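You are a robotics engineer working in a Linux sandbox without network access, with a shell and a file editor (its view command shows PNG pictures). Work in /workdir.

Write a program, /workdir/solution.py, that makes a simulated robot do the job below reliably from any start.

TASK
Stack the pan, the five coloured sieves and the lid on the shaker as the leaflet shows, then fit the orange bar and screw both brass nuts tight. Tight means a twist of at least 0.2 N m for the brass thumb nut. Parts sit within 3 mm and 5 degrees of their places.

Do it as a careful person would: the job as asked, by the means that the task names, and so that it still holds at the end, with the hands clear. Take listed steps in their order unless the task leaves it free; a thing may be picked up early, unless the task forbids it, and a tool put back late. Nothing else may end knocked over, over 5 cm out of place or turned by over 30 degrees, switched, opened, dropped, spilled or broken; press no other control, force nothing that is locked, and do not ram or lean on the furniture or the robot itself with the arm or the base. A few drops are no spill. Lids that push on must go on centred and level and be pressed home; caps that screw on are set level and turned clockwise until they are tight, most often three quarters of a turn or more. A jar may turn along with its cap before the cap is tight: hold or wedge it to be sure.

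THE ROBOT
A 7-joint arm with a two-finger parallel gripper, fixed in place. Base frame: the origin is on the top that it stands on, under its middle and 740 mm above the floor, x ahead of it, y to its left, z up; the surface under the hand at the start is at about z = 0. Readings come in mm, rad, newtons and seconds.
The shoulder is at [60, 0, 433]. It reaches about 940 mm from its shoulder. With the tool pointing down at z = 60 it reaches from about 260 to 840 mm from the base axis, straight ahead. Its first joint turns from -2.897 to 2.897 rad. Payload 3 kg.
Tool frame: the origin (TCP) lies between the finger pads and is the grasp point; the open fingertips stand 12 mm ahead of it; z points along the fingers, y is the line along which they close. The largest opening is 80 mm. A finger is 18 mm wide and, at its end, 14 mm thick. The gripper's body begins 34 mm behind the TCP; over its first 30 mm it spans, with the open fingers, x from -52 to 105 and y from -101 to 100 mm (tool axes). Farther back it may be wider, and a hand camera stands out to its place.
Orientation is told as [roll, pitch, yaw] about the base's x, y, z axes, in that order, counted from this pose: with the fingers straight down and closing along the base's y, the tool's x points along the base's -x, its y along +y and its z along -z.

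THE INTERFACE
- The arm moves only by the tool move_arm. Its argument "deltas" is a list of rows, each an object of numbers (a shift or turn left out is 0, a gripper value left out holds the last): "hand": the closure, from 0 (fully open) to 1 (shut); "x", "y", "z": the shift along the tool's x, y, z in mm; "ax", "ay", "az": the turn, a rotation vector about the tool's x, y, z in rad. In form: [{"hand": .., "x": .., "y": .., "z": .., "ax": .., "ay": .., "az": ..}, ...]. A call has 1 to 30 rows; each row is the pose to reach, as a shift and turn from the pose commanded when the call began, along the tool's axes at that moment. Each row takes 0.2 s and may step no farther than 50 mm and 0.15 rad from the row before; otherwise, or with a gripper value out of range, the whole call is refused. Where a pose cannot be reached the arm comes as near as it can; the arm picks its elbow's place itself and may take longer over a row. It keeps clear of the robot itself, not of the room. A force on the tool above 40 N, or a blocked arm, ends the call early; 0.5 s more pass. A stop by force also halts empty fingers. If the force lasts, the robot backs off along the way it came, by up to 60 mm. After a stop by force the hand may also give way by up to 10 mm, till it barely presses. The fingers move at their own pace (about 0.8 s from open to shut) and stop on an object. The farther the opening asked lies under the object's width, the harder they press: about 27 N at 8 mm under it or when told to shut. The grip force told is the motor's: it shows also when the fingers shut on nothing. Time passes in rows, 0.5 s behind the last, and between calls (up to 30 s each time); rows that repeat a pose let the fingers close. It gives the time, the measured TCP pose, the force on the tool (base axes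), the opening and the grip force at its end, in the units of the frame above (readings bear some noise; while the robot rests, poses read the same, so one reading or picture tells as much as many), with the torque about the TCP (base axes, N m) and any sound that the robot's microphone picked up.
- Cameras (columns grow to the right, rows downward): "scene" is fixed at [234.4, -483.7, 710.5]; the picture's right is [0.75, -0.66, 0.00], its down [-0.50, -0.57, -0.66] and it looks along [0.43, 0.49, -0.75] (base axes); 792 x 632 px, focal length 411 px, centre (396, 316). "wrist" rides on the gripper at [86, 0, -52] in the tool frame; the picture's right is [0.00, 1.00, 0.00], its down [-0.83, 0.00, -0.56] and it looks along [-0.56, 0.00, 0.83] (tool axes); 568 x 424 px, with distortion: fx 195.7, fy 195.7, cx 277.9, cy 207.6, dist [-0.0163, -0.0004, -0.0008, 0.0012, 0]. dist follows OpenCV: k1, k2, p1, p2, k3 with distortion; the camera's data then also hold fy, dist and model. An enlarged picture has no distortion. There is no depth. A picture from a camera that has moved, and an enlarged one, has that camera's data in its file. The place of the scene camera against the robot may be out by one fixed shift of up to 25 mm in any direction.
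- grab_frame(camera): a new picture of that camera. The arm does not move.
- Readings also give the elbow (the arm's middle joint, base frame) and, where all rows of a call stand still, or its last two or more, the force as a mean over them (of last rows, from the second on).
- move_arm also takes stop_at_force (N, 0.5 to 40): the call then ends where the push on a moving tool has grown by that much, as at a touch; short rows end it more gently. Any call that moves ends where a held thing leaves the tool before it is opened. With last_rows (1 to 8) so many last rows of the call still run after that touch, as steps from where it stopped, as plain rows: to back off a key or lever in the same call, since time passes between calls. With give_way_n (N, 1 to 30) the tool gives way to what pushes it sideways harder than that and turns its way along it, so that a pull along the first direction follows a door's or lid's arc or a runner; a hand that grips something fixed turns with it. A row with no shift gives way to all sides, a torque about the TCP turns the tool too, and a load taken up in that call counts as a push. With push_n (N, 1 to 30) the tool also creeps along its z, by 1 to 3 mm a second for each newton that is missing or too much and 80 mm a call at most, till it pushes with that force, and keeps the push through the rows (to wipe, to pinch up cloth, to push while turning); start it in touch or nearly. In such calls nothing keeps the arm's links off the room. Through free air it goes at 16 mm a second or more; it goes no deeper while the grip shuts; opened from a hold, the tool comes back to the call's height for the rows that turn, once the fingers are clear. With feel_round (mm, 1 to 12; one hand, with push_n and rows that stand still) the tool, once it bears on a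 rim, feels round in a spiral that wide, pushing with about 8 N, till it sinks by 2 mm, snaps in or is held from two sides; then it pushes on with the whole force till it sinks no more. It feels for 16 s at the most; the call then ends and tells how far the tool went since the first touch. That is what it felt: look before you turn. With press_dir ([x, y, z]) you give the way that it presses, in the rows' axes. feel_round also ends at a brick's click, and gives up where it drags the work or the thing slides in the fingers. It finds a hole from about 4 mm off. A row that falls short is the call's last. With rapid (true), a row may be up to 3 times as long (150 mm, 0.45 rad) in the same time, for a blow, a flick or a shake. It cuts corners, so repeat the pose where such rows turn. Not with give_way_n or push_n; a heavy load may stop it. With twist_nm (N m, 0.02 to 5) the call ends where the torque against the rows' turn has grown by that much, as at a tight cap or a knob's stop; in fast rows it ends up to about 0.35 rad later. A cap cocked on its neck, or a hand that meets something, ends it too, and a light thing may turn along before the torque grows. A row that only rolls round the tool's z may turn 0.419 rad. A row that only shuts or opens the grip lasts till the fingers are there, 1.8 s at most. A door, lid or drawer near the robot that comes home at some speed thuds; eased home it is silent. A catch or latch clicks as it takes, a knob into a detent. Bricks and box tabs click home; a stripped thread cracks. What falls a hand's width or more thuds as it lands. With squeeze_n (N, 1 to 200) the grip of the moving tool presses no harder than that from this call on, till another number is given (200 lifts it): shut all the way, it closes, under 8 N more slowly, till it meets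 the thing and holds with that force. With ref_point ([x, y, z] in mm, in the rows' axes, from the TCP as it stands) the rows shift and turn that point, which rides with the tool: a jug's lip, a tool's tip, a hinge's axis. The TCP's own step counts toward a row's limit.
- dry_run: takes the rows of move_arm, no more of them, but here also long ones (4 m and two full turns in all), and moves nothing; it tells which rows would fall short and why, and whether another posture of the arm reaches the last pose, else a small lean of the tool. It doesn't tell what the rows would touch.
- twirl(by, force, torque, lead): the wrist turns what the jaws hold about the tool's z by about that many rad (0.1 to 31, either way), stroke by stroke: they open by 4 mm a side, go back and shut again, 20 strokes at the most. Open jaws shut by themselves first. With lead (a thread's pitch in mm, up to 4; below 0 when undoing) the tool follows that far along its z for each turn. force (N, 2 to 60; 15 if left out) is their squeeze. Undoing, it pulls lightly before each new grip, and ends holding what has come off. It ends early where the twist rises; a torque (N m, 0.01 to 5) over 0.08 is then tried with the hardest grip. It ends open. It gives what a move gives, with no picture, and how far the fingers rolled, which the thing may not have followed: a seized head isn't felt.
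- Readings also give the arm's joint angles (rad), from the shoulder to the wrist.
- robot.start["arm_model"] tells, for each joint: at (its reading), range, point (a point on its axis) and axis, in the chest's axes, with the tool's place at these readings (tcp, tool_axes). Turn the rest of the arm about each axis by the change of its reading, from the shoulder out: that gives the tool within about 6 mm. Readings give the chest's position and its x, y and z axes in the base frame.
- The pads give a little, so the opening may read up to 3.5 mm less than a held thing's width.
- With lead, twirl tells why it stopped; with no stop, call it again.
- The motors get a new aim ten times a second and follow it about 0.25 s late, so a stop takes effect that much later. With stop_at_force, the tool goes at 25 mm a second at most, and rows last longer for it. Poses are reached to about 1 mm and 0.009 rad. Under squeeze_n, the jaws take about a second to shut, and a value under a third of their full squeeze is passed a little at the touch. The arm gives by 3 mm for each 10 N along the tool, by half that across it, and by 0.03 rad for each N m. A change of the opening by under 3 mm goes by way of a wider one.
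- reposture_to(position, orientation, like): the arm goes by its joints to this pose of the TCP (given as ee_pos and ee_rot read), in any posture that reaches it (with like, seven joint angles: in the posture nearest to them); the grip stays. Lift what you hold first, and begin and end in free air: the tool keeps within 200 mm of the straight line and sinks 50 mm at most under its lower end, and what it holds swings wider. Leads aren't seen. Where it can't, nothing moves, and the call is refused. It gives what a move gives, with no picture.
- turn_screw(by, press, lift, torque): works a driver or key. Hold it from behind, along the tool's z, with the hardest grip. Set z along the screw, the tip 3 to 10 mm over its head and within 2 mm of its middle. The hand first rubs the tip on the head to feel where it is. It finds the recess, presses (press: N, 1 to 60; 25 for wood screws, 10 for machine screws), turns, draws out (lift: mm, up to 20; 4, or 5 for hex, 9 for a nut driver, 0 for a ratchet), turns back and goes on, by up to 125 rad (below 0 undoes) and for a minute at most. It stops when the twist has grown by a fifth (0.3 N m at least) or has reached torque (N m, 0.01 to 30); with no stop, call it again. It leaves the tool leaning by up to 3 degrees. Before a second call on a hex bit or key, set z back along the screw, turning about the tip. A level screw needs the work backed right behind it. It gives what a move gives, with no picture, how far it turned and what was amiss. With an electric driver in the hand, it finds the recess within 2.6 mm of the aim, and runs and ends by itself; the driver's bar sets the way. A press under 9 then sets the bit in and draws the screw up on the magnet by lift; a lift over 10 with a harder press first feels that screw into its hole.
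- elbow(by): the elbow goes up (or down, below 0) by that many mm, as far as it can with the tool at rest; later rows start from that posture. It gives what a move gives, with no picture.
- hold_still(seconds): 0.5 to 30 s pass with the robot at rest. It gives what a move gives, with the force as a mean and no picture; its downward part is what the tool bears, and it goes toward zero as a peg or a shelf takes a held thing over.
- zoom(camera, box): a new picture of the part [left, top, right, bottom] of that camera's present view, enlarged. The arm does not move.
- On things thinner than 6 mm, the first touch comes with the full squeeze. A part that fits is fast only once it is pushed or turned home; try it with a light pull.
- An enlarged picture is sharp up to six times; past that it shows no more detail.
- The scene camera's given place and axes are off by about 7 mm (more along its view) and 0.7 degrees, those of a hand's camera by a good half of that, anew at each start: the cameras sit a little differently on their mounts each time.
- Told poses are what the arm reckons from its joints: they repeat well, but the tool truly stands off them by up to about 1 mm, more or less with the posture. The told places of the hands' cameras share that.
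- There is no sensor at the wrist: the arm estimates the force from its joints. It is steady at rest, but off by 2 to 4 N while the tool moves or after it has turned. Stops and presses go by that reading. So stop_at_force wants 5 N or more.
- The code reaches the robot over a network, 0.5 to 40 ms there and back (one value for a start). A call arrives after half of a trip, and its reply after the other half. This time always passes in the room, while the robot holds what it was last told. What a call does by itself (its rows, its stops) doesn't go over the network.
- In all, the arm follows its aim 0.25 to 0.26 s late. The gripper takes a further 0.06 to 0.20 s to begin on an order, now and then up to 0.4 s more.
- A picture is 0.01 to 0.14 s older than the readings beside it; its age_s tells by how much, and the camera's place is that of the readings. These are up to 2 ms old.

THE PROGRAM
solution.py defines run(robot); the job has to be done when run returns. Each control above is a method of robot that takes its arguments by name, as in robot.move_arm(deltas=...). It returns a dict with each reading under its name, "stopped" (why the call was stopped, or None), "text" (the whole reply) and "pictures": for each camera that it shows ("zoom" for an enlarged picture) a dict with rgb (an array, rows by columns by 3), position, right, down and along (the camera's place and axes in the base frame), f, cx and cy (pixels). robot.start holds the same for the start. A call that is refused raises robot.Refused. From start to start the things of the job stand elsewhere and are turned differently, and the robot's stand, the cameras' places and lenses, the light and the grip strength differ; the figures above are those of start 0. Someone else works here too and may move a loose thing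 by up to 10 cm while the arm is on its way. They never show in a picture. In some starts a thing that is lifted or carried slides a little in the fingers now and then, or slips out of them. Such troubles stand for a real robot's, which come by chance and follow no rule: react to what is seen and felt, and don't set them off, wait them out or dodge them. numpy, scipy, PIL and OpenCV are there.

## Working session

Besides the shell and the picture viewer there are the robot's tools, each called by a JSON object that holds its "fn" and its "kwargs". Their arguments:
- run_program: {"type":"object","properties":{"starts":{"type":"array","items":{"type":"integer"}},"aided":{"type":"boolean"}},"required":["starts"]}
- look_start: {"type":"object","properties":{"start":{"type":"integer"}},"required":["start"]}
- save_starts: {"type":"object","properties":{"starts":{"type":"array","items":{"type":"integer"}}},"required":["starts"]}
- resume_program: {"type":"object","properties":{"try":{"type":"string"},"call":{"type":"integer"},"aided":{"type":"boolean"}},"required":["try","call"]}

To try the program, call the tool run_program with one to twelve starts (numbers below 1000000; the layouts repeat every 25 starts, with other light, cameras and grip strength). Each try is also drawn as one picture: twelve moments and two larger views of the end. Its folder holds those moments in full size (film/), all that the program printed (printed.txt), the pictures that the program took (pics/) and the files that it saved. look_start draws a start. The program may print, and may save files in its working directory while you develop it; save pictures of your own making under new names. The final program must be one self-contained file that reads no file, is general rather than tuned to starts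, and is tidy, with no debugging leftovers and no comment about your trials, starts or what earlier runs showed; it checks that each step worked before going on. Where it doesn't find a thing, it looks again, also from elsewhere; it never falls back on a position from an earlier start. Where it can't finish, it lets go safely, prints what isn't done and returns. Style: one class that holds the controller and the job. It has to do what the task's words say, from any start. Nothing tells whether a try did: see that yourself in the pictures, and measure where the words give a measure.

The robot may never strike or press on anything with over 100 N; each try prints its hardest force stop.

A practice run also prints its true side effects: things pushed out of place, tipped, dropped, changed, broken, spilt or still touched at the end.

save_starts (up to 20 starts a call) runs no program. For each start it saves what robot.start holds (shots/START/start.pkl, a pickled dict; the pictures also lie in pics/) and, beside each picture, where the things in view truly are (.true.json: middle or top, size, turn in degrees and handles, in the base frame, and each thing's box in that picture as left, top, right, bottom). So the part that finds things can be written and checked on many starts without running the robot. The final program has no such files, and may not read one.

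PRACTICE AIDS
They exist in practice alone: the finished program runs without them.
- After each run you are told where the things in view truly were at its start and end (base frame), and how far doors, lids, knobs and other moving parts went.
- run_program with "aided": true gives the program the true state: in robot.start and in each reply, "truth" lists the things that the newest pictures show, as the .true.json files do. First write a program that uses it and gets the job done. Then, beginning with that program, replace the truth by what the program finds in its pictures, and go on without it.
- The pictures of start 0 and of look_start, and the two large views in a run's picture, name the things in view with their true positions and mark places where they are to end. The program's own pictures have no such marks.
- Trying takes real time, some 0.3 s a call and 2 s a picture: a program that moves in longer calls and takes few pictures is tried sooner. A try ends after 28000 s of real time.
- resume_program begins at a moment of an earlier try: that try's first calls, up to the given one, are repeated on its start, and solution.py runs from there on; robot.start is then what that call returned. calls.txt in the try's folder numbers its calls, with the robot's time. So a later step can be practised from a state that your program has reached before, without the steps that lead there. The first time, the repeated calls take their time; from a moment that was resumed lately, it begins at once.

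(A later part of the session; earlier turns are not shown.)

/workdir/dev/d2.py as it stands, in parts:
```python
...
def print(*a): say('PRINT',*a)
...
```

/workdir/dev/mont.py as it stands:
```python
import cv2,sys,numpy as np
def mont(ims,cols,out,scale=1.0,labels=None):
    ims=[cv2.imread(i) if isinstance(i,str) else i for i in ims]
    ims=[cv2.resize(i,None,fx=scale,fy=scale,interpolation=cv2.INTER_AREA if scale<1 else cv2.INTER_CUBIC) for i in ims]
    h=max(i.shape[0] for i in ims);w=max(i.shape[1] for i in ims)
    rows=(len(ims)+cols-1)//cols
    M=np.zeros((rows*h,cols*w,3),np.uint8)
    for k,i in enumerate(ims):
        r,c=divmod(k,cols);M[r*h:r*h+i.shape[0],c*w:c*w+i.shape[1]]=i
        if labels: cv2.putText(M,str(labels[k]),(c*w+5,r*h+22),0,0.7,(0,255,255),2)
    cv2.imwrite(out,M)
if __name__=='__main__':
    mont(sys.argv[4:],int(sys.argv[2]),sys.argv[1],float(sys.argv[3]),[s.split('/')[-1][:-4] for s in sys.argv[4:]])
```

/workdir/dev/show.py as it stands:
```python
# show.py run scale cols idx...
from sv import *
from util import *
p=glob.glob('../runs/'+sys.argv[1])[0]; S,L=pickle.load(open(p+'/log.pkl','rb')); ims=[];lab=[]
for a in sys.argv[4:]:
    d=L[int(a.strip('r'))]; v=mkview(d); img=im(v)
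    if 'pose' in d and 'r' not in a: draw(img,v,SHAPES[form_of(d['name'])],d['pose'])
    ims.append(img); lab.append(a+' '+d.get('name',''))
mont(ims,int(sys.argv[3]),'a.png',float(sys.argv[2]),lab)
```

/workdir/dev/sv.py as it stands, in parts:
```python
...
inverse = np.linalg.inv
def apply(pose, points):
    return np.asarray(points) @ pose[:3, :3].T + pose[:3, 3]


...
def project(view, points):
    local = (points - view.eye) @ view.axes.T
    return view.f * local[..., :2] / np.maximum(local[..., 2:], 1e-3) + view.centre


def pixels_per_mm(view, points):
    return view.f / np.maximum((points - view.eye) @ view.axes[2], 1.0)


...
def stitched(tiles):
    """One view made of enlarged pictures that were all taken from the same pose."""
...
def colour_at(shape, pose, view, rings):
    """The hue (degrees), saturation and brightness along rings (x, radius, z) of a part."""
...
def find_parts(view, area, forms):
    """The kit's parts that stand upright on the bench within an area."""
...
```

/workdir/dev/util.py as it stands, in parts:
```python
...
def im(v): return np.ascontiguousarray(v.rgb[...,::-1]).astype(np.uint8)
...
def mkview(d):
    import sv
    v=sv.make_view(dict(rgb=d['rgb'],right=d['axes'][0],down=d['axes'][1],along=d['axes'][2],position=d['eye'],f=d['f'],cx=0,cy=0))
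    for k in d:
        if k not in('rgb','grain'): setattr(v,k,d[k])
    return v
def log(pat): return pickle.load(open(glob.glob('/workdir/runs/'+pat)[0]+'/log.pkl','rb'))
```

```bash
cd /workdir/runs && ls && cut -c1-260 019_start1/out.txt
```

```text
003_start0
004_start0
005_start0
006_start0
007_start0
007_start25
008_start100
008_start125
008_start150
008_start175
008_start200
008_start225
008_start50
008_start75
009_start175
010_start175
011_start175
012_start175
013_start175
014_start175
015_start1
015_start2
015_start3
016_start1
017_start26
018_start1
019_start0
019_start1
019_start16
019_start3
  21.9 FIT pan
  26.2  survey 20.8s bar(-7.6,162.6,0.0) blue(-191.0,-139.3,0.0) nut(281.9,-107.9,0.0) nut(152.6,-126.0,0.0) lid(157.4,126.1,0.0) yellow(4.5,-136.0,0.0) red(-176.7,81.7,0.0) green(140.7,-36.6,0.0) black(-314.5,103.5,0.0) pan(283.8,96.2,0.0) leaflet [  6. 307. 
  26.2  plan plan_grasp 0.1s ('12.1', '(248.1,86.6,77.0|z -0.000,0.000,-1.0|x -75)', '(248.1,86.6,27.0|z -0.000,0.000,-1.0|x -75)', '[ 0.42  1.03  0.    1.41 -0.    0.7  -1.41]')
  40.7   meas 11 pick_up pan q0.88 (284.8,93.9,0.0|z 0.000,-0.003,1.0|x 0) d [ 0.9 -2.3  0. ]
  46.5  plan plan_delivery 0.4s ('10.0', '(-0.1,-161.4,93.1|z -0.002,0.007,-1.0|x -0)', '(-0.1,-36.4,63.1|z -0.002,0.007,-1.0|x -0)', '[-0.19  0.48  0.15  2.59 -0.67  0.1  -2.53]')
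  46.5   route 0.4s (125.0,-240.0,110.0|z 0.000,-0.000,-1.0|x -39)
  51.0   meas 12 measure_held pan q0.89 (-0.4,-123.8,66.7|z 0.003,-0.007,1.0|x 75) d [0.8 0.4 0.2]
  52.7   meas 13 measure_held/lower_onto pan q0.92 (-1.4,1.2,65.7|z 0.002,-0.005,1.0|x 75) d [ 0.   0.  -0.1]
  54.0    mv ease_down [ 0.9  1.3  0.4 -3.7  4.7 -4.2] [0.5, 0.9, -0.4] 2.7
  54.7    mv ease_down [ 0.2 -0.3  0.6  3.3 -4.3  5. ] [-0.1, -1.6, -0.9] 2.7
  55.4    mv ease_down [-0.2 -0.1 -0.8 -3.7  2.7 -2.2] [-1.3, 1.1, -0.2] 2.7
  56.1    mv ease_down [-0.1 -0.2  0.1 -1.7  0.7 -2.2] [0.8, 0.5, -0.2] 2.7
  57.8    mv lower_onto [-0.   0.  -0.1  5.3 -0.3  4. ] [-0.4, 0.1, 0.7] 2.7
  57.8   meas 14 measure_held/lower_onto pan q0.88 (0.2,0.1,36.1|z 0.001,-0.005,1.0|x 75) d [-0.  -0.   0.1]
  60.2   meas 15  pan q0.92 (-0.0,0.4,36.3|z 0.002,0.001,1.0|x 75) d [0.3 0.1 0.3]
  61.8 FIT blue
  61.8  plan plan_grasp 0.5s ('19.4', '(-159.0,-120.8,77.0|z -0.000,0.000,-1.0|x -60)', '(-159.0,-120.8,27.0|z -0.000,0.000,-1.0|x -60)', '[ 0.15  0.51  0.25  2.99  0.35 -0.36 -2.05]')
  66.2   meas 16 pick_up blue q0.96 (-190.9,-139.9,-0.0|z -0.000,-0.002,1.0|x -0) d [ 0.1 -0.6 -0. ]
  71.8  plan plan_delivery 0.3s ('8.2', '(-0.0,-161.7,117.4|z 0.004,-0.000,-1.0|x 180)', '(-0.0,-36.7,87.4|z 0.004,-0.000,-1.0|x 180)', '[-0.01  0.38  0.06  2.66 -0.22  0.11  0.27]')
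  71.8   route 0.4s (-125.0,-130.0,110.0|z -0.000,-0.000,-1.0|x -51)
  77.6   meas 17 measure_held blue q0.97 (-0.9,-124.8,90.2|z -0.003,-0.000,1.0|x -120) d [ 0.2 -0.6  0.1]
  79.3   meas 18 measure_held/lower_onto blue q0.97 (-0.3,0.4,89.5|z -0.011,0.004,1.0|x -120) d [-0.   0.1 -0.1]
  80.9    mv ease_down [-1.  -0.  -0.2 -2.2  1.7 -2.4] [0.2, 0.5, -0.8] 2.4
  81.8    mv ease_down [ 0.6 -0.3  0.6 -2.2  1.7 -2.4] [1.2, 0.5, 0.1] 2.4
  82.5    mv ease_down [-0.2 -0.2 -0.5 -1.2  1.7  6.6] [-0.9, -0.4, -0.7] 2.4
  83.2    mv ease_down [-0.4 -0.2 -0.5 -1.2 -6.3 -2.4] [-0.1, 0.3, -0.2] 2.4
  85.0    mv lower_onto [-0.1  0.4 -0.5 -1.2 -0.3 -2.4] [0.5, -0.5, 0.9] 2.4
  85.0   meas 19 measure_held/lower_onto blue q0.98 (0.0,0.5,60.3|z 0.001,-0.004,1.0|x -120) d [-0.1 -0.   0. ]
  87.6   meas 20  blue q0.95 (0.1,0.3,60.0|z -0.004,-0.001,1.0|x -120) d [-0.3 -0.1 -0. ]
  89.4 FIT green
  89.4  plan plan_grasp 0.4s ('10.2', '(122.2,-68.6,77.0|z -0.000,0.000,-1.0|x -30)', '(122.2,-68.6,27.0|z -0.000,0.000,-1.0|x -30)', '[ 0.02  0.69  0.19  2.16 -0.39  0.32 -2.09]')
  95.4   meas 21 pick_up green q0.98 (140.7,-38.5,0.1|z 0.001,-0.001,1.0|x 0) d [ 0.1 -1.9  0.1]
 101.0  plan plan_delivery 0.2s ('4.3', '(0.5,-161.5,141.0|z 0.002,-0.003,-1.0|x 0)', '(0.5,-36.5,111.0|z 0.002,-0.003,-1.0|x 0)', '[ 0.13  0.29 -0.02  2.68  0.01  0.17 -3.05]')
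 101.0   route 0.3s (125.0,-130.0,110.0|z -0.000,-0.000,-1.0|x -54)
 104.8   meas 22 measure_held green q0.97 (0.3,-124.6,114.1|z 0.003,0.000,1.0|x 30) d [ 0.7  0.1 -0. ]
 106.8   meas 23 measure_held/lower_onto green q0.98 (0.2,0.8,113.9|z 0.002,0.004,1.0|x 30) d [-0.1  0.1 -0. ]
 108.3    mv ease_down [ 0.4 -0.   0.3 -3.7 -1.3  5.4] [1.9, 0.8, -0.3] 1.9
 109.0    mv ease_down [-0.4 -0.1 -0.1  2.3  3.7  0.4] [-0.3, -0.4, 0.0] 1.9
 109.7    mv ease_down [-0.4  0.1  0.1  0.3  3.7 -1.6] [-0.4, 0.2, -1.2] 1.9
 110.4    mv ease_down [ 0.3 -0.   0.3  0.3 -5.3 -1.6] [-1.1, 0.6, -0.1] 1.9
 112.1    mv lower_onto [ 0.7 -0.1 -0.3  0.3  1.7 -1.6] [-0.2, 0.3, -0.3] 1.9
 112.1   meas 24 measure_held/lower_onto green q0.99 (0.6,0.1,84.1|z 0.001,0.000,1.0|x 30) d [-0.1 -0.   0. ]
 114.6   meas 25  green q0.97 (0.5,-0.2,83.9|z 0.002,0.001,1.0|x 30) d [ 0.3 -0.4 -0.1]
 116.3 FIT yellow
 116.3  plan plan_grasp 0.1s ('4.3', '(4.5,-173.0,77.0|z -0.000,0.000,-1.0|x -0)', '(4.5,-173.0,27.0|z -0.000,0.000,-1.0|x -0)', '[ 0.08  0.52  0.    2.6   0.    0.02 -3.07]')
 119.3   meas 26 pick_up yellow q0.99 (4.0,-137.0,-0.0|z 0.001,0.001,1.0|x -0) d [-0.5 -1.  -0. ]
 125.2  plan plan_delivery 0.1s ('3.1', '(0.1,-162.1,164.3|z -0.000,0.000,-1.0|x -0)', '(0.1,-37.1,134.3|z -0.000,0.000,-1.0|x -0)', '[ 0.16  0.21 -0.04  2.7   0.04  0.24 -3.06]')
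 126.8   meas 27 measure_held yellow q0.99 (0.3,-125.0,138.3|z 0.002,0.003,1.0|x 0) d [ 0.8 -0.1  0.1]
 128.5   meas 28 measure_held/lower_onto yellow q0.99 (1.6,0.3,137.3|z 0.001,0.004,1.0|x -0) d [-0.1  0.  -0.1]
 129.8    mv ease_down [ 0.3  0.1 -0.6 -3.9 -1.4 -2. ] [-0.6, 0.9, -0.7] 2.7
 130.7    mv ease_down [-1.   0.1  0.2  5.1 -3.4  0. ] [0.4, 0.1, -1.0] 2.7
 131.4    mv ease_down [ 0.2  0.2 -0.5  5.1  7.7  8.1] [-0.4, -0.4, -0.6] 2.7
 132.1    mv ease_down [ 0.5 -0.2  0.3 -5.9 -1.4 -2. ] [-0.1, 0.6, -0.1] 2.7
 133.8    mv lower_onto [-0.3  0.  -0.6  1.1 -1.4  0. ] [1.4, 0.4, 0.9] 2.7
 133.8   meas 29 measure_held/lower_onto yellow q0.99 (-0.3,0.1,108.4|z 0.002,-0.004,1.0|x 0) d [0.  0.1 0.1]
 136.2   meas 30  yellow q0.99 (-0.3,-0.1,108.0|z 0.003,0.002,1.0|x -0) d [-0.3 -0.1  0. ]
 138.0 FIT red
 138.0  plan plan_grasp 0.1s ('4.9', '(-158.2,49.6,77.0|z -0.000,-0.000,-1.0|x 30)', '(-158.2,49.6,27.0|z -0.000,-0.000,-1.0|x 30)', '[ 0.81  0.48  0.    2.76  0.   -0.1  -2.86]')
 139.6   route 6.3s (-125.0,0.0,320.0|z 0.000,0.000,-1.0|x 20) (-250.0,130.0,200.0|z -0.000,-0.000,-1.0|x 49)
 150.4   meas 31 pick_up red q0.97 (-176.9,80.7,-0.1|z 0.001,0.002,1.0|x -0) d [-0.2 -1.  -0.1]
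 156.2  plan plan_delivery 0.3s ('3.3', '(-0.3,-162.5,189.2|z -0.000,0.002,-1.0|x 0)', '(-0.3,-37.5,159.2|z -0.000,0.002,-1.0|x 0)', '[ 0.19  0.12 -0.08  2.71  0.04  0.31 -3.08]')
 156.2   route 1.4s (-250.0,130.0,110.0|z 0.000,0.000,-1.0|x 48) (250.0,0.0,110.0|z 0.000,0.000,-1.0|x 14) (0.0,-240.0,110.0|z 0.000,0.000,-1.0|x -9)
 165.1   meas 32 measure_held red q0.97 (-0.8,-125.7,162.6|z 0.001,-0.002,1.0|x -30) d [-0.  -0.6  0. ]
 167.0   meas 33 measure_held/lower_onto red q0.96 (0.1,-0.4,160.9|z 0.002,0.000,1.0|x -30) d [-0.1  0.  -0. ]
 168.4    mv ease_down [ 0.3 -0.  -0.5  1.8 -1.9  2.4] [0.0, 0.3, -0.2] 1.9
 169.3    mv ease_down [ 0.6  0.1  0.2  1.8 -1.9  0.4] [0.1, -0.6, -1.0] 1.9
 170.0    mv ease_down [-0.8 -0.1 -0.1 -0.2 -1.9  0.4] [0.1, 0.4, -0.7] 1.9
 170.7    mv ease_down [-0.   0.1 -0.1 -0.2  5.1  0.4] [-0.1, -0.7, -0.8] 1.9
 172.4    mv lower_onto [ 0.5  0.3 -0.4 -0.2 -1.9  0.4] [-0.7, 0.4, 0.8] 1.9
 172.4   meas 34 measure_held/lower_onto red q0.93 (0.5,-0.3,132.2|z 0.002,0.001,1.0|x -30) d [0. 0. 0.]
 174.8   meas 35  red q0.94 (0.2,-0.0,132.0|z 0.002,0.000,1.0|x -30) d [ 0.2  0.1 -0. ]
 176.7 FIT black
 176.7  plan plan_grasp 0.2s ('4.5', '(-278.8,93.9,77.0|z -0.000,-0.000,-1.0|x 75)', '(-278.8,93.9,27.0|z -0.000,-0.000,-1.0|x 75)', '[ 1.18  0.47 -0.    2.84 -0.   -0.17 -3.27]')
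 178.3   route 0.7s (-125.0,0.0,320.0|z 0.000,0.000,-1.0|x 31)
 182.8   posture off [0. 0. 3. 1. 9. 9. 0.] [ 0.02  0.   -0.05 -0.   -0.12 -0.    0.1 ]
 182.8   meas 36 pick_up black q0.92 (-312.6,102.4,-0.1|z -0.001,0.003,1.0|x 0) d [ 1.9 -1.1 -0.1]
 188.4  plan plan_delivery 0.2s ('3.2', '(0.4,-161.9,212.6|z 0.002,-0.000,-1.0|x -0)', '(0.4,-36.9,182.6|z 0.002,-0.000,-1.0|x -0)', '[ 0.24  0.04 -0.13  2.72  0.01  0.38 -3.04]')
 188.4   route 1.6s (0.0,130.0,110.0|z -0.000,0.000,-1.0|x 40) (250.0,0.0,110.0|z 0.000,0.000,-1.0|x 17) (0.0,-240.0,110.0|z 0.000,0.000,-1.0|x -11)
 198.8   meas 37 measure_held black q0.95 (1.2,-124.6,185.9|z 0.002,0.001,1.0|x -75) d [ 0.1  1.1 -0.2]
 200.6   meas 38 measure_held/lower_onto black q0.93 (0.4,0.5,185.3|z 0.003,0.002,1.0|x -75) d [-0.1  0.  -0.1]
 201.9    mv ease_down [ 0.7 -0.3 -0.5  0.5 -0.7 -4. ] [0.7, 1.8, -1.1] 2.4
 202.8    mv ease_down [-0.6  0.7  0.4 -1.5  6.3  6.2] [0.3, -0.3, -0.3] 2.4
 203.6    mv ease_down [-0.3 -0.1 -0.2  5.5 -4.7 -3. ] [0.4, -1.0, -0.5] 2.4
 204.3    mv ease_down [ 0.8 -0.3  0.1 -3.5 -2.7 -2. ] [-2.1, -0.3, 0.3] 2.4
 206.0    mv lower_onto [-0.1  0.3 -0.4 -3.5  4.3 -0.8] [-0.8, 0.9, 0.2] 2.4
 206.0   meas 39 measure_held/lower_onto black q0.92 (-0.1,-0.4,156.1|z -0.001,0.002,1.0|x -75) d [-0.  -0.1  0.2]
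 208.6   meas 40  black q0.92 (-0.2,-0.3,156.0|z 0.001,-0.000,1.0|x -75) d [ 0.3 -0.3 -0. ]
 210.3 FIT lid
 210.3  plan plan_grasp 0.2s ('8.8', '(157.4,126.1,74.0|z -0.000,-0.000,-1.0|x 15)', '(157.4,126.1,24.0|z -0.000,-0.000,-1.0|x 15)', '[ 0.69  0.89 -0.15  1.73  0.23  0.54 -3.02]')
 212.1   route 1.0s (250.0,0.0,200.0|z -0.000,0.000,-1.0|x 10)
 216.7   posture off [ 0.  0. 11. 10.  4.  4.  1.] [-0.05 -0.    0.05  0.   -0.07 -0.01  0.04]
 216.7   meas 41 pick_up lid q0.95 (158.0,124.1,0.4|z 0.004,0.005,1.0|x -0) d [ 0.5 -2.   0.4]
 222.5  plan plan_delivery 0.5s ('6.6', '(0.3,-124.6,233.4|z -0.008,-0.004,-1.0|x 30)', '(0.3,0.4,203.4|z -0.008,-0.004,-1.0|x 30)', '[ 0.33 -0.01 -0.13  2.69 -0.01  0.46 -3.46]')
 222.5   route 0.4s (250.0,130.0,110.0|z -0.000,-0.000,-1.0|x 17) (125.0,-130.0,110.0|z -0.000,-0.000,-1.0|x 26)
 228.6   meas 42 measure_held lid q0.77 (-0.5,-124.3,209.1|z 0.017,0.015,1.0|x 15) d [-0.4  0.3 -0.4]
 230.2   meas 43 measure_held/lower_onto lid q0.91 (-0.7,-0.1,209.6|z 0.030,0.030,1.0|x 15) d [-0.4 -0.2  0.1]
 231.5    mv ease_down [-0.3  0.5 -0.4 -2.5 -1.  -1.2] [-1.4, 1.9, 0.0] 23.2
 232.4    mv ease_down [ 0.  -0.7  0.2  4.6  4.  -2.2] [0.4, 0.1, -0.4] 23.2
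 233.1    mv ease_down [-0.2  0.4 -0.3 -2.6 -0.9  5.8] [0.0, -1.0, 0.0] 23.2
 233.8    mv ease_down [ 0.4 -0.6 -0.  -2.4 -1.  -2.2] [-0.5, -0.6, -0.3] 23.2
 235.5    mv lower_onto [ 0.5 -0.  -1.2  3.6  2.  -2.2] [-0.3, 1.5, 3.5] 23.2
 235.5   meas 44 measure_held/lower_onto lid q0.76 (0.6,0.3,180.7|z -0.009,-0.005,1.0|x 15) d [ 0.2 -0.  -0.2]
 237.9   meas 45  lid q0.92 (0.6,-0.9,179.9|z 0.008,0.014,1.0|x 15) d [ 0.4 -1.  -0.1]
 239.6 FIT bar
 239.6  plan plan_grasp 0.4s ('34.7', '(21.4,155.0,64.5|z 0.000,-0.000,-1.0|x 165)', '(21.4,155.0,14.5|z 0.000,-0.000,-1.0|x 165)', '[ 0.82  0.74 -0.09  2.1   0.2   0.31  0.82]')
 241.8   route 1.3s (-0.0,130.0,320.0|z -0.000,-0.000,-1.0|x 59)
 252.3   meas 46 pick_up bar q0.99 (-6.9,161.1,-0.1|z 0.002,-0.001,1.0|x 165) d [-1.1  1.3 -0.1]
 257.9  plan plan_delivery 0.2s ('3.2', '(29.7,-124.5,269.4|z 0.002,0.000,-1.0|x -180)', '(29.7,0.5,222.4|z 0.002,0.000,-1.0|x -180)', '[ 0.32 -0.04 -0.13  2.6  -0.01  0.58  0.19]')
 257.9   route 1.1s (250.0,0.0,200.0|z -0.000,0.000,-1.0|x 150) (250.0,-130.0,200.0|z 0.000,0.000,-1.0|x 139)
 264.8   meas 47 measure_held bar q0.98 (-0.5,-124.4,254.7|z -0.004,-0.009,1.0|x -180) d [ 0.2 -0.5 -0.5]
 266.5   meas 48 measure_held/lower_onto bar q0.94 (-0.4,1.1,254.4|z -0.003,-0.011,1.0|x -180) d [-0.  0.  0.]
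 267.6    mv ease_down [-1.1 -0.5 -0.5 -4.2 -5.4  2.3] [0.6, -0.2, -1.1] 23.5
 268.5    mv ease_down [ 0.9 -0.3  0.   4.8 -0.5 -5.8] [0.5, -0.5, -1.3] 23.5
 269.2    mv ease_down [-0.2  0.1 -0.4 -4.2  0.7  5.2] [0.1, 0.3, -0.4] 23.5
 269.9    mv ease_down [-0.1  0.2  0.1 -4.2  0.7  5.2] [0.0, 0.0, -1.2] 23.5
 274.8    mv lower_onto [-0.2 -0.2  0.1  4.8 -2.5 -5.7] [-1.6, 0.4, 0.2] 23.5
 274.8   meas 49 measure_held/lower_onto bar q0.91 (0.2,-0.5,207.3|z -0.010,0.011,1.0|x -180) d [ 0.1  0.  -0.2]
 277.1   meas 50  bar q0.93 (-0.0,-0.3,207.4|z -0.006,-0.010,1.0|x -180) d [ 0.   0.3 -0.6]
 277.1 FIT nut
 277.1  plan plan_grasp 0.2s ('4.7', '(281.9,-107.9,64.5|z 0.000,-0.000,-1.0|x 165)', '(281.9,-107.9,14.5|z 0.000,-0.000,-1.0|x 165)', '[ 0.14  1.   -0.    1.52 -0.    0.62  0.4 ]')
 279.9   route 0.5s (125.0,-0.0,320.0|z -0.000,0.000,-1.0|x 174)
 283.6   meas 51 pick_up nut q0.00 (287.9,-110.4,0.2|z 0.010,0.010,1.0|x 0) d [ 6.  -2.5  0.2]
 283.6 PRINT the nut is no longer where it was seen
 286.0 FIT nut
 289.3  survey 12.3s nut(259.2,-44.5,0.0) nut(152.7,-126.1,0.0) leaflet [  6. 307. 132.] clutter 932
 289.3  plan plan_grasp 0.3s ('7.6', '(259.2,-44.5,64.5|z 0.000,0.000,-1.0|x -105)', '(259.2,-44.5,14.5|z 0.000,0.000,-1.0|x -105)', '[ 0.4   0.98 -0.17  1.57  0.26  0.61 -1.22]')
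 302.1   meas 58 pick_up nut q0.92 (258.3,-46.8,-0.1|z -0.001,-0.001,1.0|x -0) d [-0.9 -2.3 -0.1]
 307.9  plan plan_delivery 0.9s ('4.0', '(-74.6,-125.1,272.2|z 0.002,-0.001,-1.0|x -75)', '(-74.6,-0.1,242.2|z 0.002,-0.001,-1.0|x -75)', '[ 0.37 -0.35 -0.15  2.92 -0.1   0.57 -1.52]')
 307.9   route 0.4s (125.0,-240.0,110.0|z 0.000,-0.000,-1.0|x -115)
 312.9   meas 59 measure_held nut q0.99 (-74.7,-124.6,257.8|z 0.002,-0.003,1.0|x 30) d [-0.4  0.1 -0.1]
 315.4   meas 60 measure_held/lower_onto nut q0.98 (-73.2,-1.1,257.0|z 0.001,-0.000,1.0|x 30) d [ 0.  0. -0.]
 316.7    mv ease_down [ 0.4 -0.3  0.1 -0.7 -0.5  1.6] [-0.4, -1.1, 0.2] 25.4
 317.4    mv ease_down [ 0.   0.6  0.4 -0.7 -0.5  0.6] [0.4, 0.2, -1.3] 25.4
 318.1    mv ease_down [-0.4 -0.6 -0.5 -0.7 -0.5  0.6] [0.3, -0.3, -0.2] 25.4
 318.8    mv ease_down [-0.2  0.5 -0.1 -0.7 -0.5  0.6] [0.8, -0.2, 0.0] 25.4
 320.9    mv lower_onto [-0.1  0.3 -0.6 -0.7 -0.5  0.6] [-3.5, 0.0, 2.6] 25.4
 320.9   meas 61 measure_held/lower_onto nut q0.97 (-74.4,0.3,227.3|z 0.000,-0.004,1.0|x 30) d [ 0.1  0.2 -0.5]
 323.6   meas 62  nut q0.88 (-74.2,0.4,227.4|z -0.000,-0.003,1.0|x 30) d [-0.   0.4 -0.1]
 323.6  plan tighten 0.0s ('1.1', '(-74.0,-0.0,272.0|z 0.000,0.000,-1.0|x -105)', '(-74.0,-0.0,242.0|z 0.000,0.000,-1.0|x -105)', '[ 0.56 -0.19  0.    2.76  0.    0.57 -0.75]')
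 327.0    mv ease_down [-0.5  0.1 -0.3 -0.  -5.  -1.1] [-1.5, -0.4, 1.9] 37.5
 328.0    mv ease_down [ 0.1  0.1  0.  -4.   4.  -1.1] [0.6, 0.0, -1.1] 37.5
 328.7    mv ease_down [ 0.1 -0.   0.4 -4.   2.  -1.1] [-0.4, -0.5, -0.2] 37.5
 329.4    mv ease_down [ 0.3  0.2 -0.4  4.  -0.  -0.1] [1.0, 0.5, 0.1] 37.5
 394.3   NOTE tighten (-74.6,0.3,238.3|z 0.008,-0.008,-1.0|x 114) [2.7, -2.9, 2.7] 40.8 
 457.4   NOTE tighten (-74.5,0.6,235.0|z 0.001,-0.014,-1.0|x 114) [2.0, -1.1, 3.3] 40.8 
 518.1   NOTE tighten (-74.4,-0.2,234.3|z 0.003,-0.009,-1.0|x 109) [1.5, -2.9, 3.7] 40.2 
 581.4   NOTE tighten (-74.6,0.2,234.5|z 0.005,-0.013,-1.0|x 109) [1.8, -1.5, 5.8] 41.0 
 583.6   NOTE move (-74.6,0.3,234.5|z 0.005,-0.015,-1.0|x 109) [-2.5, -1.9, 0.7] 25.7 stopped in row 2: the torque grew by the amount asked; the commanded pose is now the measured one
 583.6    mv tighten [   0.1   -0.    -0.     0.1   -0.  -591. ] [-2.5, -1.9, 0.7] 25.7
 585.9    mv tighten [-0.2 -0.5  0.1 -2.   2.   2. ] [-1.4, -1.0, -1.5] 36.7
 585.9   meas 63 tighten nut q0.83 (-74.7,0.4,219.6|z -0.001,0.001,1.0|x 0) d [-0.7  0.4 -0.4]
 585.9 FIT nut
 585.9  plan plan_grasp 0.4s ('10.6', '(152.7,-126.1,64.5|z 0.000,-0.000,-1.0|x 150)', '(152.7,-126.1,14.5|z 0.000,-0.000,-1.0|x 150)', '[-0.28  0.8   0.36  2.05 -0.68  0.41  1.13]')
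 587.9   route 0.6s (125.0,-130.0,200.0|z -0.000,0.000,-1.0|x 88)
 592.4   meas 64 pick_up nut q0.91 (152.1,-127.6,-0.3|z -0.001,-0.000,1.0|x -0) d [-0.6 -1.4 -0.3]
 598.1  plan plan_delivery 0.6s ('3.2', '(73.2,-125.3,272.6|z 0.000,-0.007,-1.0|x 135)', '(73.2,-0.3,242.6|z 0.000,-0.007,-1.0|x 135)', '[ 0.31  0.06 -0.14  2.46  0.    0.62  0.95]')
 600.9   meas 65 measure_held nut q0.97 (73.2,-125.5,257.3|z -0.005,0.005,1.0|x -15) d [-0.7 -0.7 -0.1]
 602.6   meas 66 measure_held/lower_onto nut q0.96 (72.7,-0.3,257.5|z -0.004,-0.002,1.0|x -15) d [-0.1  0.   0. ]
 603.9    mv ease_down [-0.   0.5 -0.3 -4.3 -2.9  4.2] [0.0, 0.3, 0.4] 25.4
 604.8    mv ease_down [-0.1 -0.  -0.5  0.7  5.  -5.8] [0.0, -0.9, -1.7] 25.4
 605.5    mv ease_down [ 0.1 -0.1  0.5  1.7  5.1  5.2] [-0.4, -0.7, -0.1] 25.4
 606.2    mv ease_down [-0.2 -0.1  0.   0.6 -8.  -4.7] [-0.7, 1.0, 0.4] 25.4
 608.3    mv lower_onto [ 0.6 -0.6 -0.6 -3.3 -1.9  2.2] [-1.5, 0.5, 1.0] 25.4
 608.3   meas 67 measure_held/lower_onto nut q0.88 (73.1,0.1,227.6|z -0.003,0.000,1.0|x -15) d [-0.1  0.1 -0.2]
 610.7   meas 68  nut q0.91 (73.3,-0.1,227.5|z -0.004,-0.004,1.0|x -15) d [-0.6 -0.2 -0. ]
 610.7  plan tighten 0.0s ('2.0', '(74.0,0.0,272.0|z 0.000,0.000,-1.0|x -105)', '(74.0,0.0,242.0|z 0.000,0.000,-1.0|x -105)', '[ 0.41  0.15  0.    2.33 -0.    0.66 -0.9 ]')
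 616.1    mv ease_down [-0.  -0.3 -0.1 -0.   1.   0.9] [1.0, -0.2, 2.0] 37.5
 617.0    mv ease_down [-0.1  0.3 -0.2  0.   2.  -0.1] [0.2, 0.1, 0.0] 37.5
 617.7    mv ease_down [-0.1  0.1  0.6 -0.   2.   0.9] [-0.7, 0.3, -0.4] 37.5
 618.4    mv ease_down [ 1.1 -0.1 -0.2 -4.  -7.   0.9] [0.3, 0.5, -0.2] 37.5
 683.2   NOTE tighten (73.4,-0.4,237.9|z 0.009,-0.005,-1.0|x 94) [1.7, -2.6, 2.4] 40.8 
 746.1   NOTE tighten (73.3,0.1,234.1|z -0.001,-0.005,-1.0|x 104) [0.4, -3.6, 2.8] 40.8 
 810.7   NOTE tighten (73.6,0.4,235.2|z 0.002,-0.009,-1.0|x 104) [0.9, -2.7, 3.4] 40.5 
 873.8   NOTE tighten (73.3,0.2,236.7|z 0.001,-0.005,-1.0|x 104) [0.9, -2.9, 2.2] 41.3 
 879.4   NOTE move (73.4,0.0,236.8|z 0.005,-0.004,-1.0|x 84) [2.7, -1.7, 1.2] 25.4 stopped in row 10: the torque grew by the amount asked; the commanded pose is now the measured one
 879.4    mv tighten [  -0.2    0.2   -0.1   -3.     2.1 -240. ] [2.7, -1.7, 1.2] 25.4
 881.6    mv tighten [-0.2 -0.5 -0.3  0.  -0.   0. ] [0.2, -1.2, 0.6] 37.5
 881.6   meas 69 tighten nut q0.83 (73.2,0.1,219.8|z -0.002,0.001,1.0|x 0) d [-0.8  0.1 -0.2]
 883.6 PRINT done
 883.6 END real 840 shaker [460.79 204.74] 0.2
```

```bash
cd /workdir/runs && cut -c1-330 019_start16/out.txt | grep -v 'mv\|plan'
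```

```text
  20.0 FIT pan
  58.9  survey 65.1s bar(-0.9,150.4,0.0) nut(343.1,158.9,0.0) pan(-162.0,46.0,0.0) lid(191.4,-230.0,0.0) green(150.3,-112.9,0.0) blue(-295.7,17.5,0.0) red(25.8,-168.7,0.0) black(-278.0,181.3,0.0) pan(232.0,116.2,0.0) nut(107.5,86.2,0.0) leaflet [  6. 306. 132.] clutter 961
  68.8   route 1.5s (-250.0,130.0,200.0|z 0.000,0.000,-1.0|x -138)
  73.7   meas 29 pick_up pan q0.97 (-161.8,43.9,-0.1|z -0.004,0.002,1.0|x 0) d [ 0.2 -2.1 -0.1]
  79.3   route 1.4s (-250.0,130.0,110.0|z -0.000,-0.000,-1.0|x -148) (250.0,0.0,110.0|z -0.000,0.000,-1.0|x -180) (250.0,-130.0,110.0|z -0.000,-0.000,-1.0|x 169)
  89.4   meas 30 measure_held pan q0.97 (-0.5,-124.3,66.5|z -0.006,-0.002,1.0|x -15) d [-0.4 -0.1 -0.1]
  91.9   meas 31 measure_held/lower_onto pan q0.99 (-0.3,-0.7,64.8|z 0.000,0.003,1.0|x -15) d [0.1 0.  0. ]
  97.2   meas 32 measure_held/lower_onto pan q0.95 (0.4,-0.0,36.6|z 0.003,-0.003,1.0|x -15) d [-0.1 -0.   0.1]
  99.8   meas 33  pan q0.92 (0.5,-0.2,36.4|z -0.004,-0.001,1.0|x -15) d [ 0.6 -0.1  0.4]
 101.5 FIT blue
 104.4   route 0.2s (-125.0,-130.0,110.0|z -0.000,0.000,-1.0|x 159)
 108.8   posture off [ 0.  0.  9.  4. 14. 14.  1.] [ 0.05  0.01 -0.1  -0.01 -0.21 -0.01  0.17]
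 108.8   meas 34 pick_up blue q0.97 (-296.1,15.2,-0.0|z 0.001,-0.002,1.0|x 0) d [-0.3 -2.3 -0. ]
 115.2   route 0.3s (-125.0,-240.0,110.0|z -0.000,0.000,-1.0|x 165)
 121.3   meas 35 measure_held blue q0.99 (-1.5,-125.6,90.1|z -0.003,0.002,1.0|x -105) d [ 0.6 -1.   0.1]
 123.2   meas 36 measure_held/lower_onto blue q0.98 (-2.2,-0.7,89.7|z -0.004,0.005,1.0|x -105) d [ 0.1 -0.1  0.1]
 129.8   meas 37 measure_held/lower_onto blue q0.95 (-0.1,-0.1,60.3|z 0.001,-0.000,1.0|x -105) d [0.  0.1 0. ]
 132.2   meas 38  blue q0.94 (0.1,-0.2,59.6|z -0.005,-0.001,1.0|x -105) d [ 0.2  0.1 -0.4]
 134.1 FIT green
 137.4   meas 39 pick_up green q0.96 (152.4,-113.4,-0.2|z -0.003,-0.002,1.0|x -0) d [ 2.1 -0.5 -0.2]
 145.2   meas 40 measure_held green q0.99 (-1.2,-125.6,114.9|z -0.001,0.001,1.0|x -15) d [-0.7 -0.7  0.2]
 147.1   meas 41 measure_held/lower_onto green q0.97 (-0.6,0.0,113.6|z -0.003,-0.006,1.0|x -15) d [ 0.  0. -0.]
 152.6   meas 42 measure_held/lower_onto green q0.97 (-0.0,0.5,84.4|z 0.005,-0.002,1.0|x -15) d [ 0.1  0.1 -0. ]
 155.0   meas 43  green q0.97 (0.1,0.5,83.6|z -0.003,-0.001,1.0|x -15) d [ 0.   0.5 -0.4]
 156.9 FIT yellow
 194.2  survey 60.1s bar(-0.9,150.3,0.0) nut(342.4,158.7,0.0) lid(192.4,-229.8,0.0) red(27.4,-167.7,0.0) black(-278.5,180.5,0.0) pan(231.7,116.0,0.0) nut(107.5,86.2,0.0) leaflet [  6. 306. 132.] clutter 949
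 194.2 PRINT the yellow is nowhere to be seen
 194.2 END real 238 shaker [ 470.25 -180.49] -45.0
```

```bash
cd /workdir/runs && ls 019_start1; grep -n twirl 019_start1/calls.txt; tail -22 019_start1/calls.txt | cut -c1-250; grep -h 'NOTE' 019_start0/out.txt 019_start3/out.txt | cut -c1-220; grep -rh 'rose\|rolled' 0*/out.txt 0*/printed.txt | cut -c1-400 | head -20
```

```text
calls.txt
film
film.png
log.pkl
out.txt
pics
printed.txt
solution.py
state.pkl
242:242 394.3 s twirl
243:243 457.4 s twirl
244:244 518.1 s twirl
245:245 581.4 s twirl
277:277 683.2 s twirl
278:278 746.1 s twirl
279:279 810.7 s twirl
280:280 873.8 s twirl
265 605.5 s move_arm
266 606.2 s move_arm
267 608.3 s move_arm
268 608.3 s zoom
269 609.8 s move_arm
270 610.7 s move_arm
271 610.7 s zoom
272 614.6 s reposture_to
273 616.1 s move_arm
274 617.0 s move_arm
275 617.7 s move_arm
276 618.4 s move_arm
277 683.2 s twirl
278 746.1 s twirl
279 810.7 s twirl
280 873.8 s twirl
281 875.3 s move_arm
282 879.4 s move_arm
283 880.7 s move_arm
284 881.6 s move_arm
285 881.6 s zoom
286 883.6 s move_arm
 253.3   NOTE travel (-0.1,-124.7,234.5|z 0.001,-0.005,-1.0|x -30) [-0.4, -1.6, -0.8] 0.0 stopped: the held thing left the tool; the commanded pose is now the measured one
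 348.2   NOTE travel (73.1,-202.6,93.1|z -0.067,0.033,-1.0|x -6) [0.5, -1.0, -2.5] 0.0 stopped: the held thing left the tool; the commanded pose is now the measured one
 375.6   NOTE travel (175.2,-103.6,65.8|z -0.036,0.143,-1.0|x -75) [0.4, 0.8, -2.7] 0.0 stopped: the held thing left the tool; the commanded pose is now the measured one
 414.0   NOTE move (-73.6,-0.1,246.4|z -0.131,-0.007,-1.0|x -0) [0.8, 0.3, -0.3] 25.6 stopped in row 8: the force on the tool changed by as much as was asked; the commanded pose now lies on the row's line, as far along a
 487.6   NOTE tighten (-74.2,-0.4,237.1|z 0.005,-0.004,-1.0|x 104) [-1.7, -3.7, 2.9] 41.8 
 549.0   NOTE tighten (-74.0,-0.5,232.3|z 0.000,-0.002,-1.0|x 104) [0.0, -3.5, 1.7] 41.8 
 592.7   NOTE tighten (-81.1,-0.1,229.9|z -0.011,0.009,-1.0|x -179) [-1.0, -2.4, 0.8] 41.8 stopped: the twist at the wrist rose to the torque asked for
 596.7   NOTE move (-82.7,1.2,230.0|z -0.008,0.007,-1.0|x 171) [-2.0, 0.6, 0.4] 26.3 stopped in row 7: the torque grew by the amount asked; the commanded pose is now the measured one
 696.0   NOTE tighten (74.2,0.2,237.7|z -0.014,0.010,-1.0|x 59) [0.0, -2.6, 3.4] 41.4 
 758.0   NOTE tighten (74.0,0.4,235.0|z -0.007,0.008,-1.0|x 58) [-0.7, -2.8, 2.1] 41.0 
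 793.1   NOTE tighten (74.0,-0.2,233.4|z -0.002,0.003,-1.0|x 165) [0.8, -1.6, 0.8] 40.7 stopped: the twist at the wrist rose to the torque asked for
 795.6   NOTE move (74.0,-0.0,233.3|z -0.004,0.001,-1.0|x 162) [0.8, 1.3, 0.3] 25.9 stopped in row 3: the torque grew by the amount asked; the commanded pose is now the measured one
  87.3   NOTE move (51.3,-164.4,30.7|z -0.423,0.082,-0.9|x 168) [-1.4, 0.5, 1.7] 2.6 stopped in row 6: the force on the tool changed by as much as was asked; the commanded pose now lies on the row's line, as far along as
 406.1   NOTE tighten (-73.8,-0.9,238.3|z 0.002,0.000,-1.0|x 104) [3.5, 3.4, 4.6] 41.2 
 467.2   NOTE tighten (-73.7,-1.0,234.5|z 0.001,0.005,-1.0|x 104) [3.7, 3.5, 5.2] 40.9 
 530.4   NOTE tighten (-73.4,-2.6,234.8|z 0.005,-0.011,-1.0|x 104) [2.5, 3.9, 4.7] 40.9 
 596.9   NOTE tighten (-72.7,-2.0,235.5|z 0.003,-0.001,-1.0|x 113) [3.5, 4.1, 4.4] 40.3 
 600.1   NOTE move (-73.5,-2.2,235.3|z -0.001,-0.001,-1.0|x 102) [-0.2, 0.8, 2.3] 25.7 stopped in row 7: the torque grew by the amount asked; the commanded pose is now the measured one
 628.6   NOTE move (73.7,-0.1,242.4|z 0.008,-0.001,-1.0|x 135) [1.8, 0.6, 0.5] 26.1 stopped in row 9: the force on the tool changed by as much as was asked; the commanded pose now lies on the row's line, as far along as 
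 703.7   NOTE tighten (74.1,-0.3,237.8|z -0.008,0.005,-1.0|x 60) [1.2, 3.5, 7.0] 40.9 
 765.8   NOTE tighten (74.1,-0.7,234.5|z 0.001,0.011,-1.0|x 59) [1.6, 2.0, 4.5] 40.9 
 825.3   NOTE tighten (74.4,-1.0,234.8|z -0.003,0.012,-1.0|x 127) [-0.1, 2.7, 5.2] 40.6 stopped: the twist at the wrist rose to the torque asked for
 827.7   NOTE move (74.3,-1.0,234.8|z -0.004,0.011,-1.0|x 124) [-1.5, 1.3, -0.4] 25.7 stopped in row 3: the torque grew by the amount asked; the commanded pose is now the measured one
 592.7   NOTE tighten (-81.1,-0.1,229.9|z -0.011,0.009,-1.0|x -179) [-1.0, -2.4, 0.8] 41.8 stopped: the twist at the wrist rose to the torque asked for
 793.1   NOTE tighten (74.0,-0.2,233.4|z -0.002,0.003,-1.0|x 165) [0.8, -1.6, 0.8] 40.7 stopped: the twist at the wrist rose to the torque asked for
 825.3   NOTE tighten (74.4,-1.0,234.8|z -0.003,0.012,-1.0|x 127) [-0.1, 2.7, 5.2] 40.6 stopped: the twist at the wrist rose to the torque asked for
[ 452.8 -162.8  246. ] [3.9 2.6 3.8] [-0.78  0.33  0.28] 41.0 1.297 ([453.0, -163.0, 234.0], 63.0, 0) ['time_s: 227.8', 'mean force: [3.74, 2.57, 3.69]', 'finger_force: 0.1', 'fingers rolled: 3.002', 'strokes: 2']
[ 453.2 -163.3  242.4] [3.4 1.2 3.4] [-0.37  0.24  0.12] 40.8 1.651 ([453.0, -163.0, 231.0], -133.0, 0) ['time_s: 287.9', 'mean force: [3.4, 1.14, 3.37]', 'finger_force: 0.1', 'fingers rolled: 16.057', 'strokes: 6']
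[ 453.3 -163.   238.1] [ 5.1 -1.   3.3] [-0.27  0.55  0.12] 40.8 1.672 ([453.0, -163.0, 228.0], 48.0, 0) ['time_s: 348.1', 'mean force: [5.01, -0.77, 3.21]', 'finger_force: 0.1', 'fingers rolled: 15.708', 'strokes: 6']
[ 453.4 -162.9  235.8] [1.3 1.8 1.7] [-0.3  -0.02  0.01] 41.0 0.365 ([453.0, -163.0, 227.0], 42.0, 0) ['time_s: 396.0', 'mean force: [1.33, 1.6, 1.78]', 'finger_force: 0.1', 'fingers rolled: 7.435', 'strokes: 5', 'stopped: the twist at the wrist rose to the torque asked for']
[ 453.1 -163.   236.3] [ 5.3 -0.8  1.9] [-0.12  0.48  0.21] 41.5 1.604 ([453.0, -163.0, 227.0], 39.0, 0) ['time_s: 464.8', 'mean force: [5.12, -1.15, 1.72]', 'finger_force: 0.2', 'fingers rolled: 16.93', 'strokes: 6']
```

```bash
cd /workdir/dev && python3 show.py '019_start16' 0.7 3 29r 34r 39r 33r 38r 43r
```

```text
(no output)
```

View /workdir/dev/a.png

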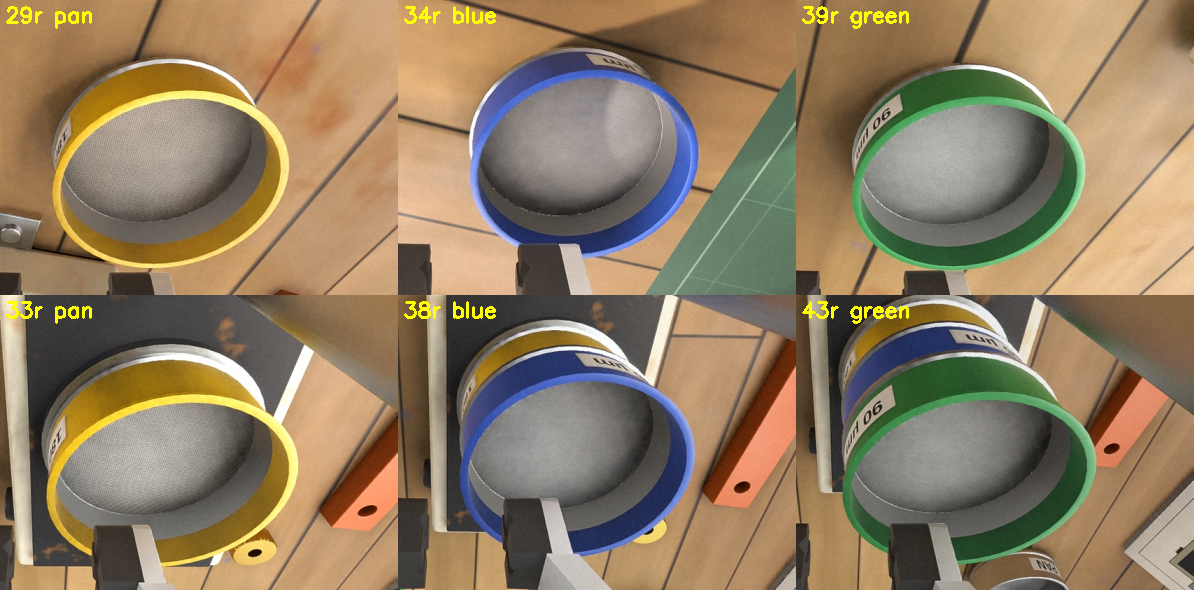

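```bash
cd /workdir/dev && cat > t10.py <<'E'
from sv import *
from util import *
def panoramas(L):
    i=0
    while i<len(L):
        if 'panorama' in L[i].get('tag',()):
            yield i,stitched([mkview(d) for d in L[i:i+6]]); i+=6
        else: i+=1
def crop(v,pose,r=60,sz=200):
    u=project(v,pose[:3,3]+[0,0,15]); s=pixels_per_mm(v,pose[:3,3])*r
    M=np.array([[sz/2/s,0,sz/2-u[0]*sz/2/s],[0,sz/2/s,sz/2-u[1]*sz/2/s]])
    return cv2.warpAffine(im(v),M,(sz,sz))
if __name__=='__main__':
    S,L=log(sys.argv[1]); ims=[];lab=[]
    for i,v in list(panoramas(L))[:4]:
        for p in find_parts(v,(S,520,380),('sieve',)):
            c=colour_at(p.shape,p.pose,v,p.shape['paint'])
            print(i,p.name,apply(inverse(S),p.pose[:3,3]),c)
            ims.append(crop(v,p.pose)); lab.append(f'{i} {p.name}')
    mont(ims,6,'a.png',1,lab)
E
python3 t10.py 019_start16
```

```text
5 pan [-162.04   46.01    0.  ] [ 45.49   0.37 225.05]
5 green [ 150.34 -112.86    0.  ] [127.38   0.42 173.94]
5 blue [-295.74   17.52    0.  ] [222.24   0.46 191.51]
5 red [  25.85 -168.74    0.  ] [  4.56   0.58 207.87]
5 black [-277.98  181.28    0.  ] [ 28.02   0.18 108.8 ]
5 pan [232.02 116.2    0.  ] [ 52.12   0.01 193.34]
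11 green [ 152.07 -113.57    0.  ] [130.99   0.44 133.94]
11 red [  26.8  -169.14    0.  ] [  4.97   0.67 178.65]
11 yellow [-163.07   44.08    0.  ] [ 38.97   0.61 231.24]
11 pan [231.67 115.8    0.  ] [192.08   0.02 244.57]
17 black [-277.95  177.94    0.  ] [35.67  0.22 77.88]
17 yellow [-162.11   43.29    0.  ] [ 41.75   0.58 223.94]
17 red [  27.35 -171.04    0.  ] [  6.65   0.59 163.02]
17 blue [-296.71   13.95    0.  ] [227.81   0.5  196.57]
17 green [ 152.55 -115.      0.  ] [126.74   0.46 142.79]
17 pan [232.88 115.07   0.  ] [171.25   0.03 169.34]
23 green [ 153.65 -113.3     0.  ] [126.37   0.47 156.84]
23 red [  28.56 -168.63    0.  ] [  4.33   0.68 186.8 ]
23 yellow [-160.9    44.58    0.  ] [ 48.26   0.51 219.64]
23 pan [233.61 116.58   0.  ] [124.52   0.01 207.89]
```

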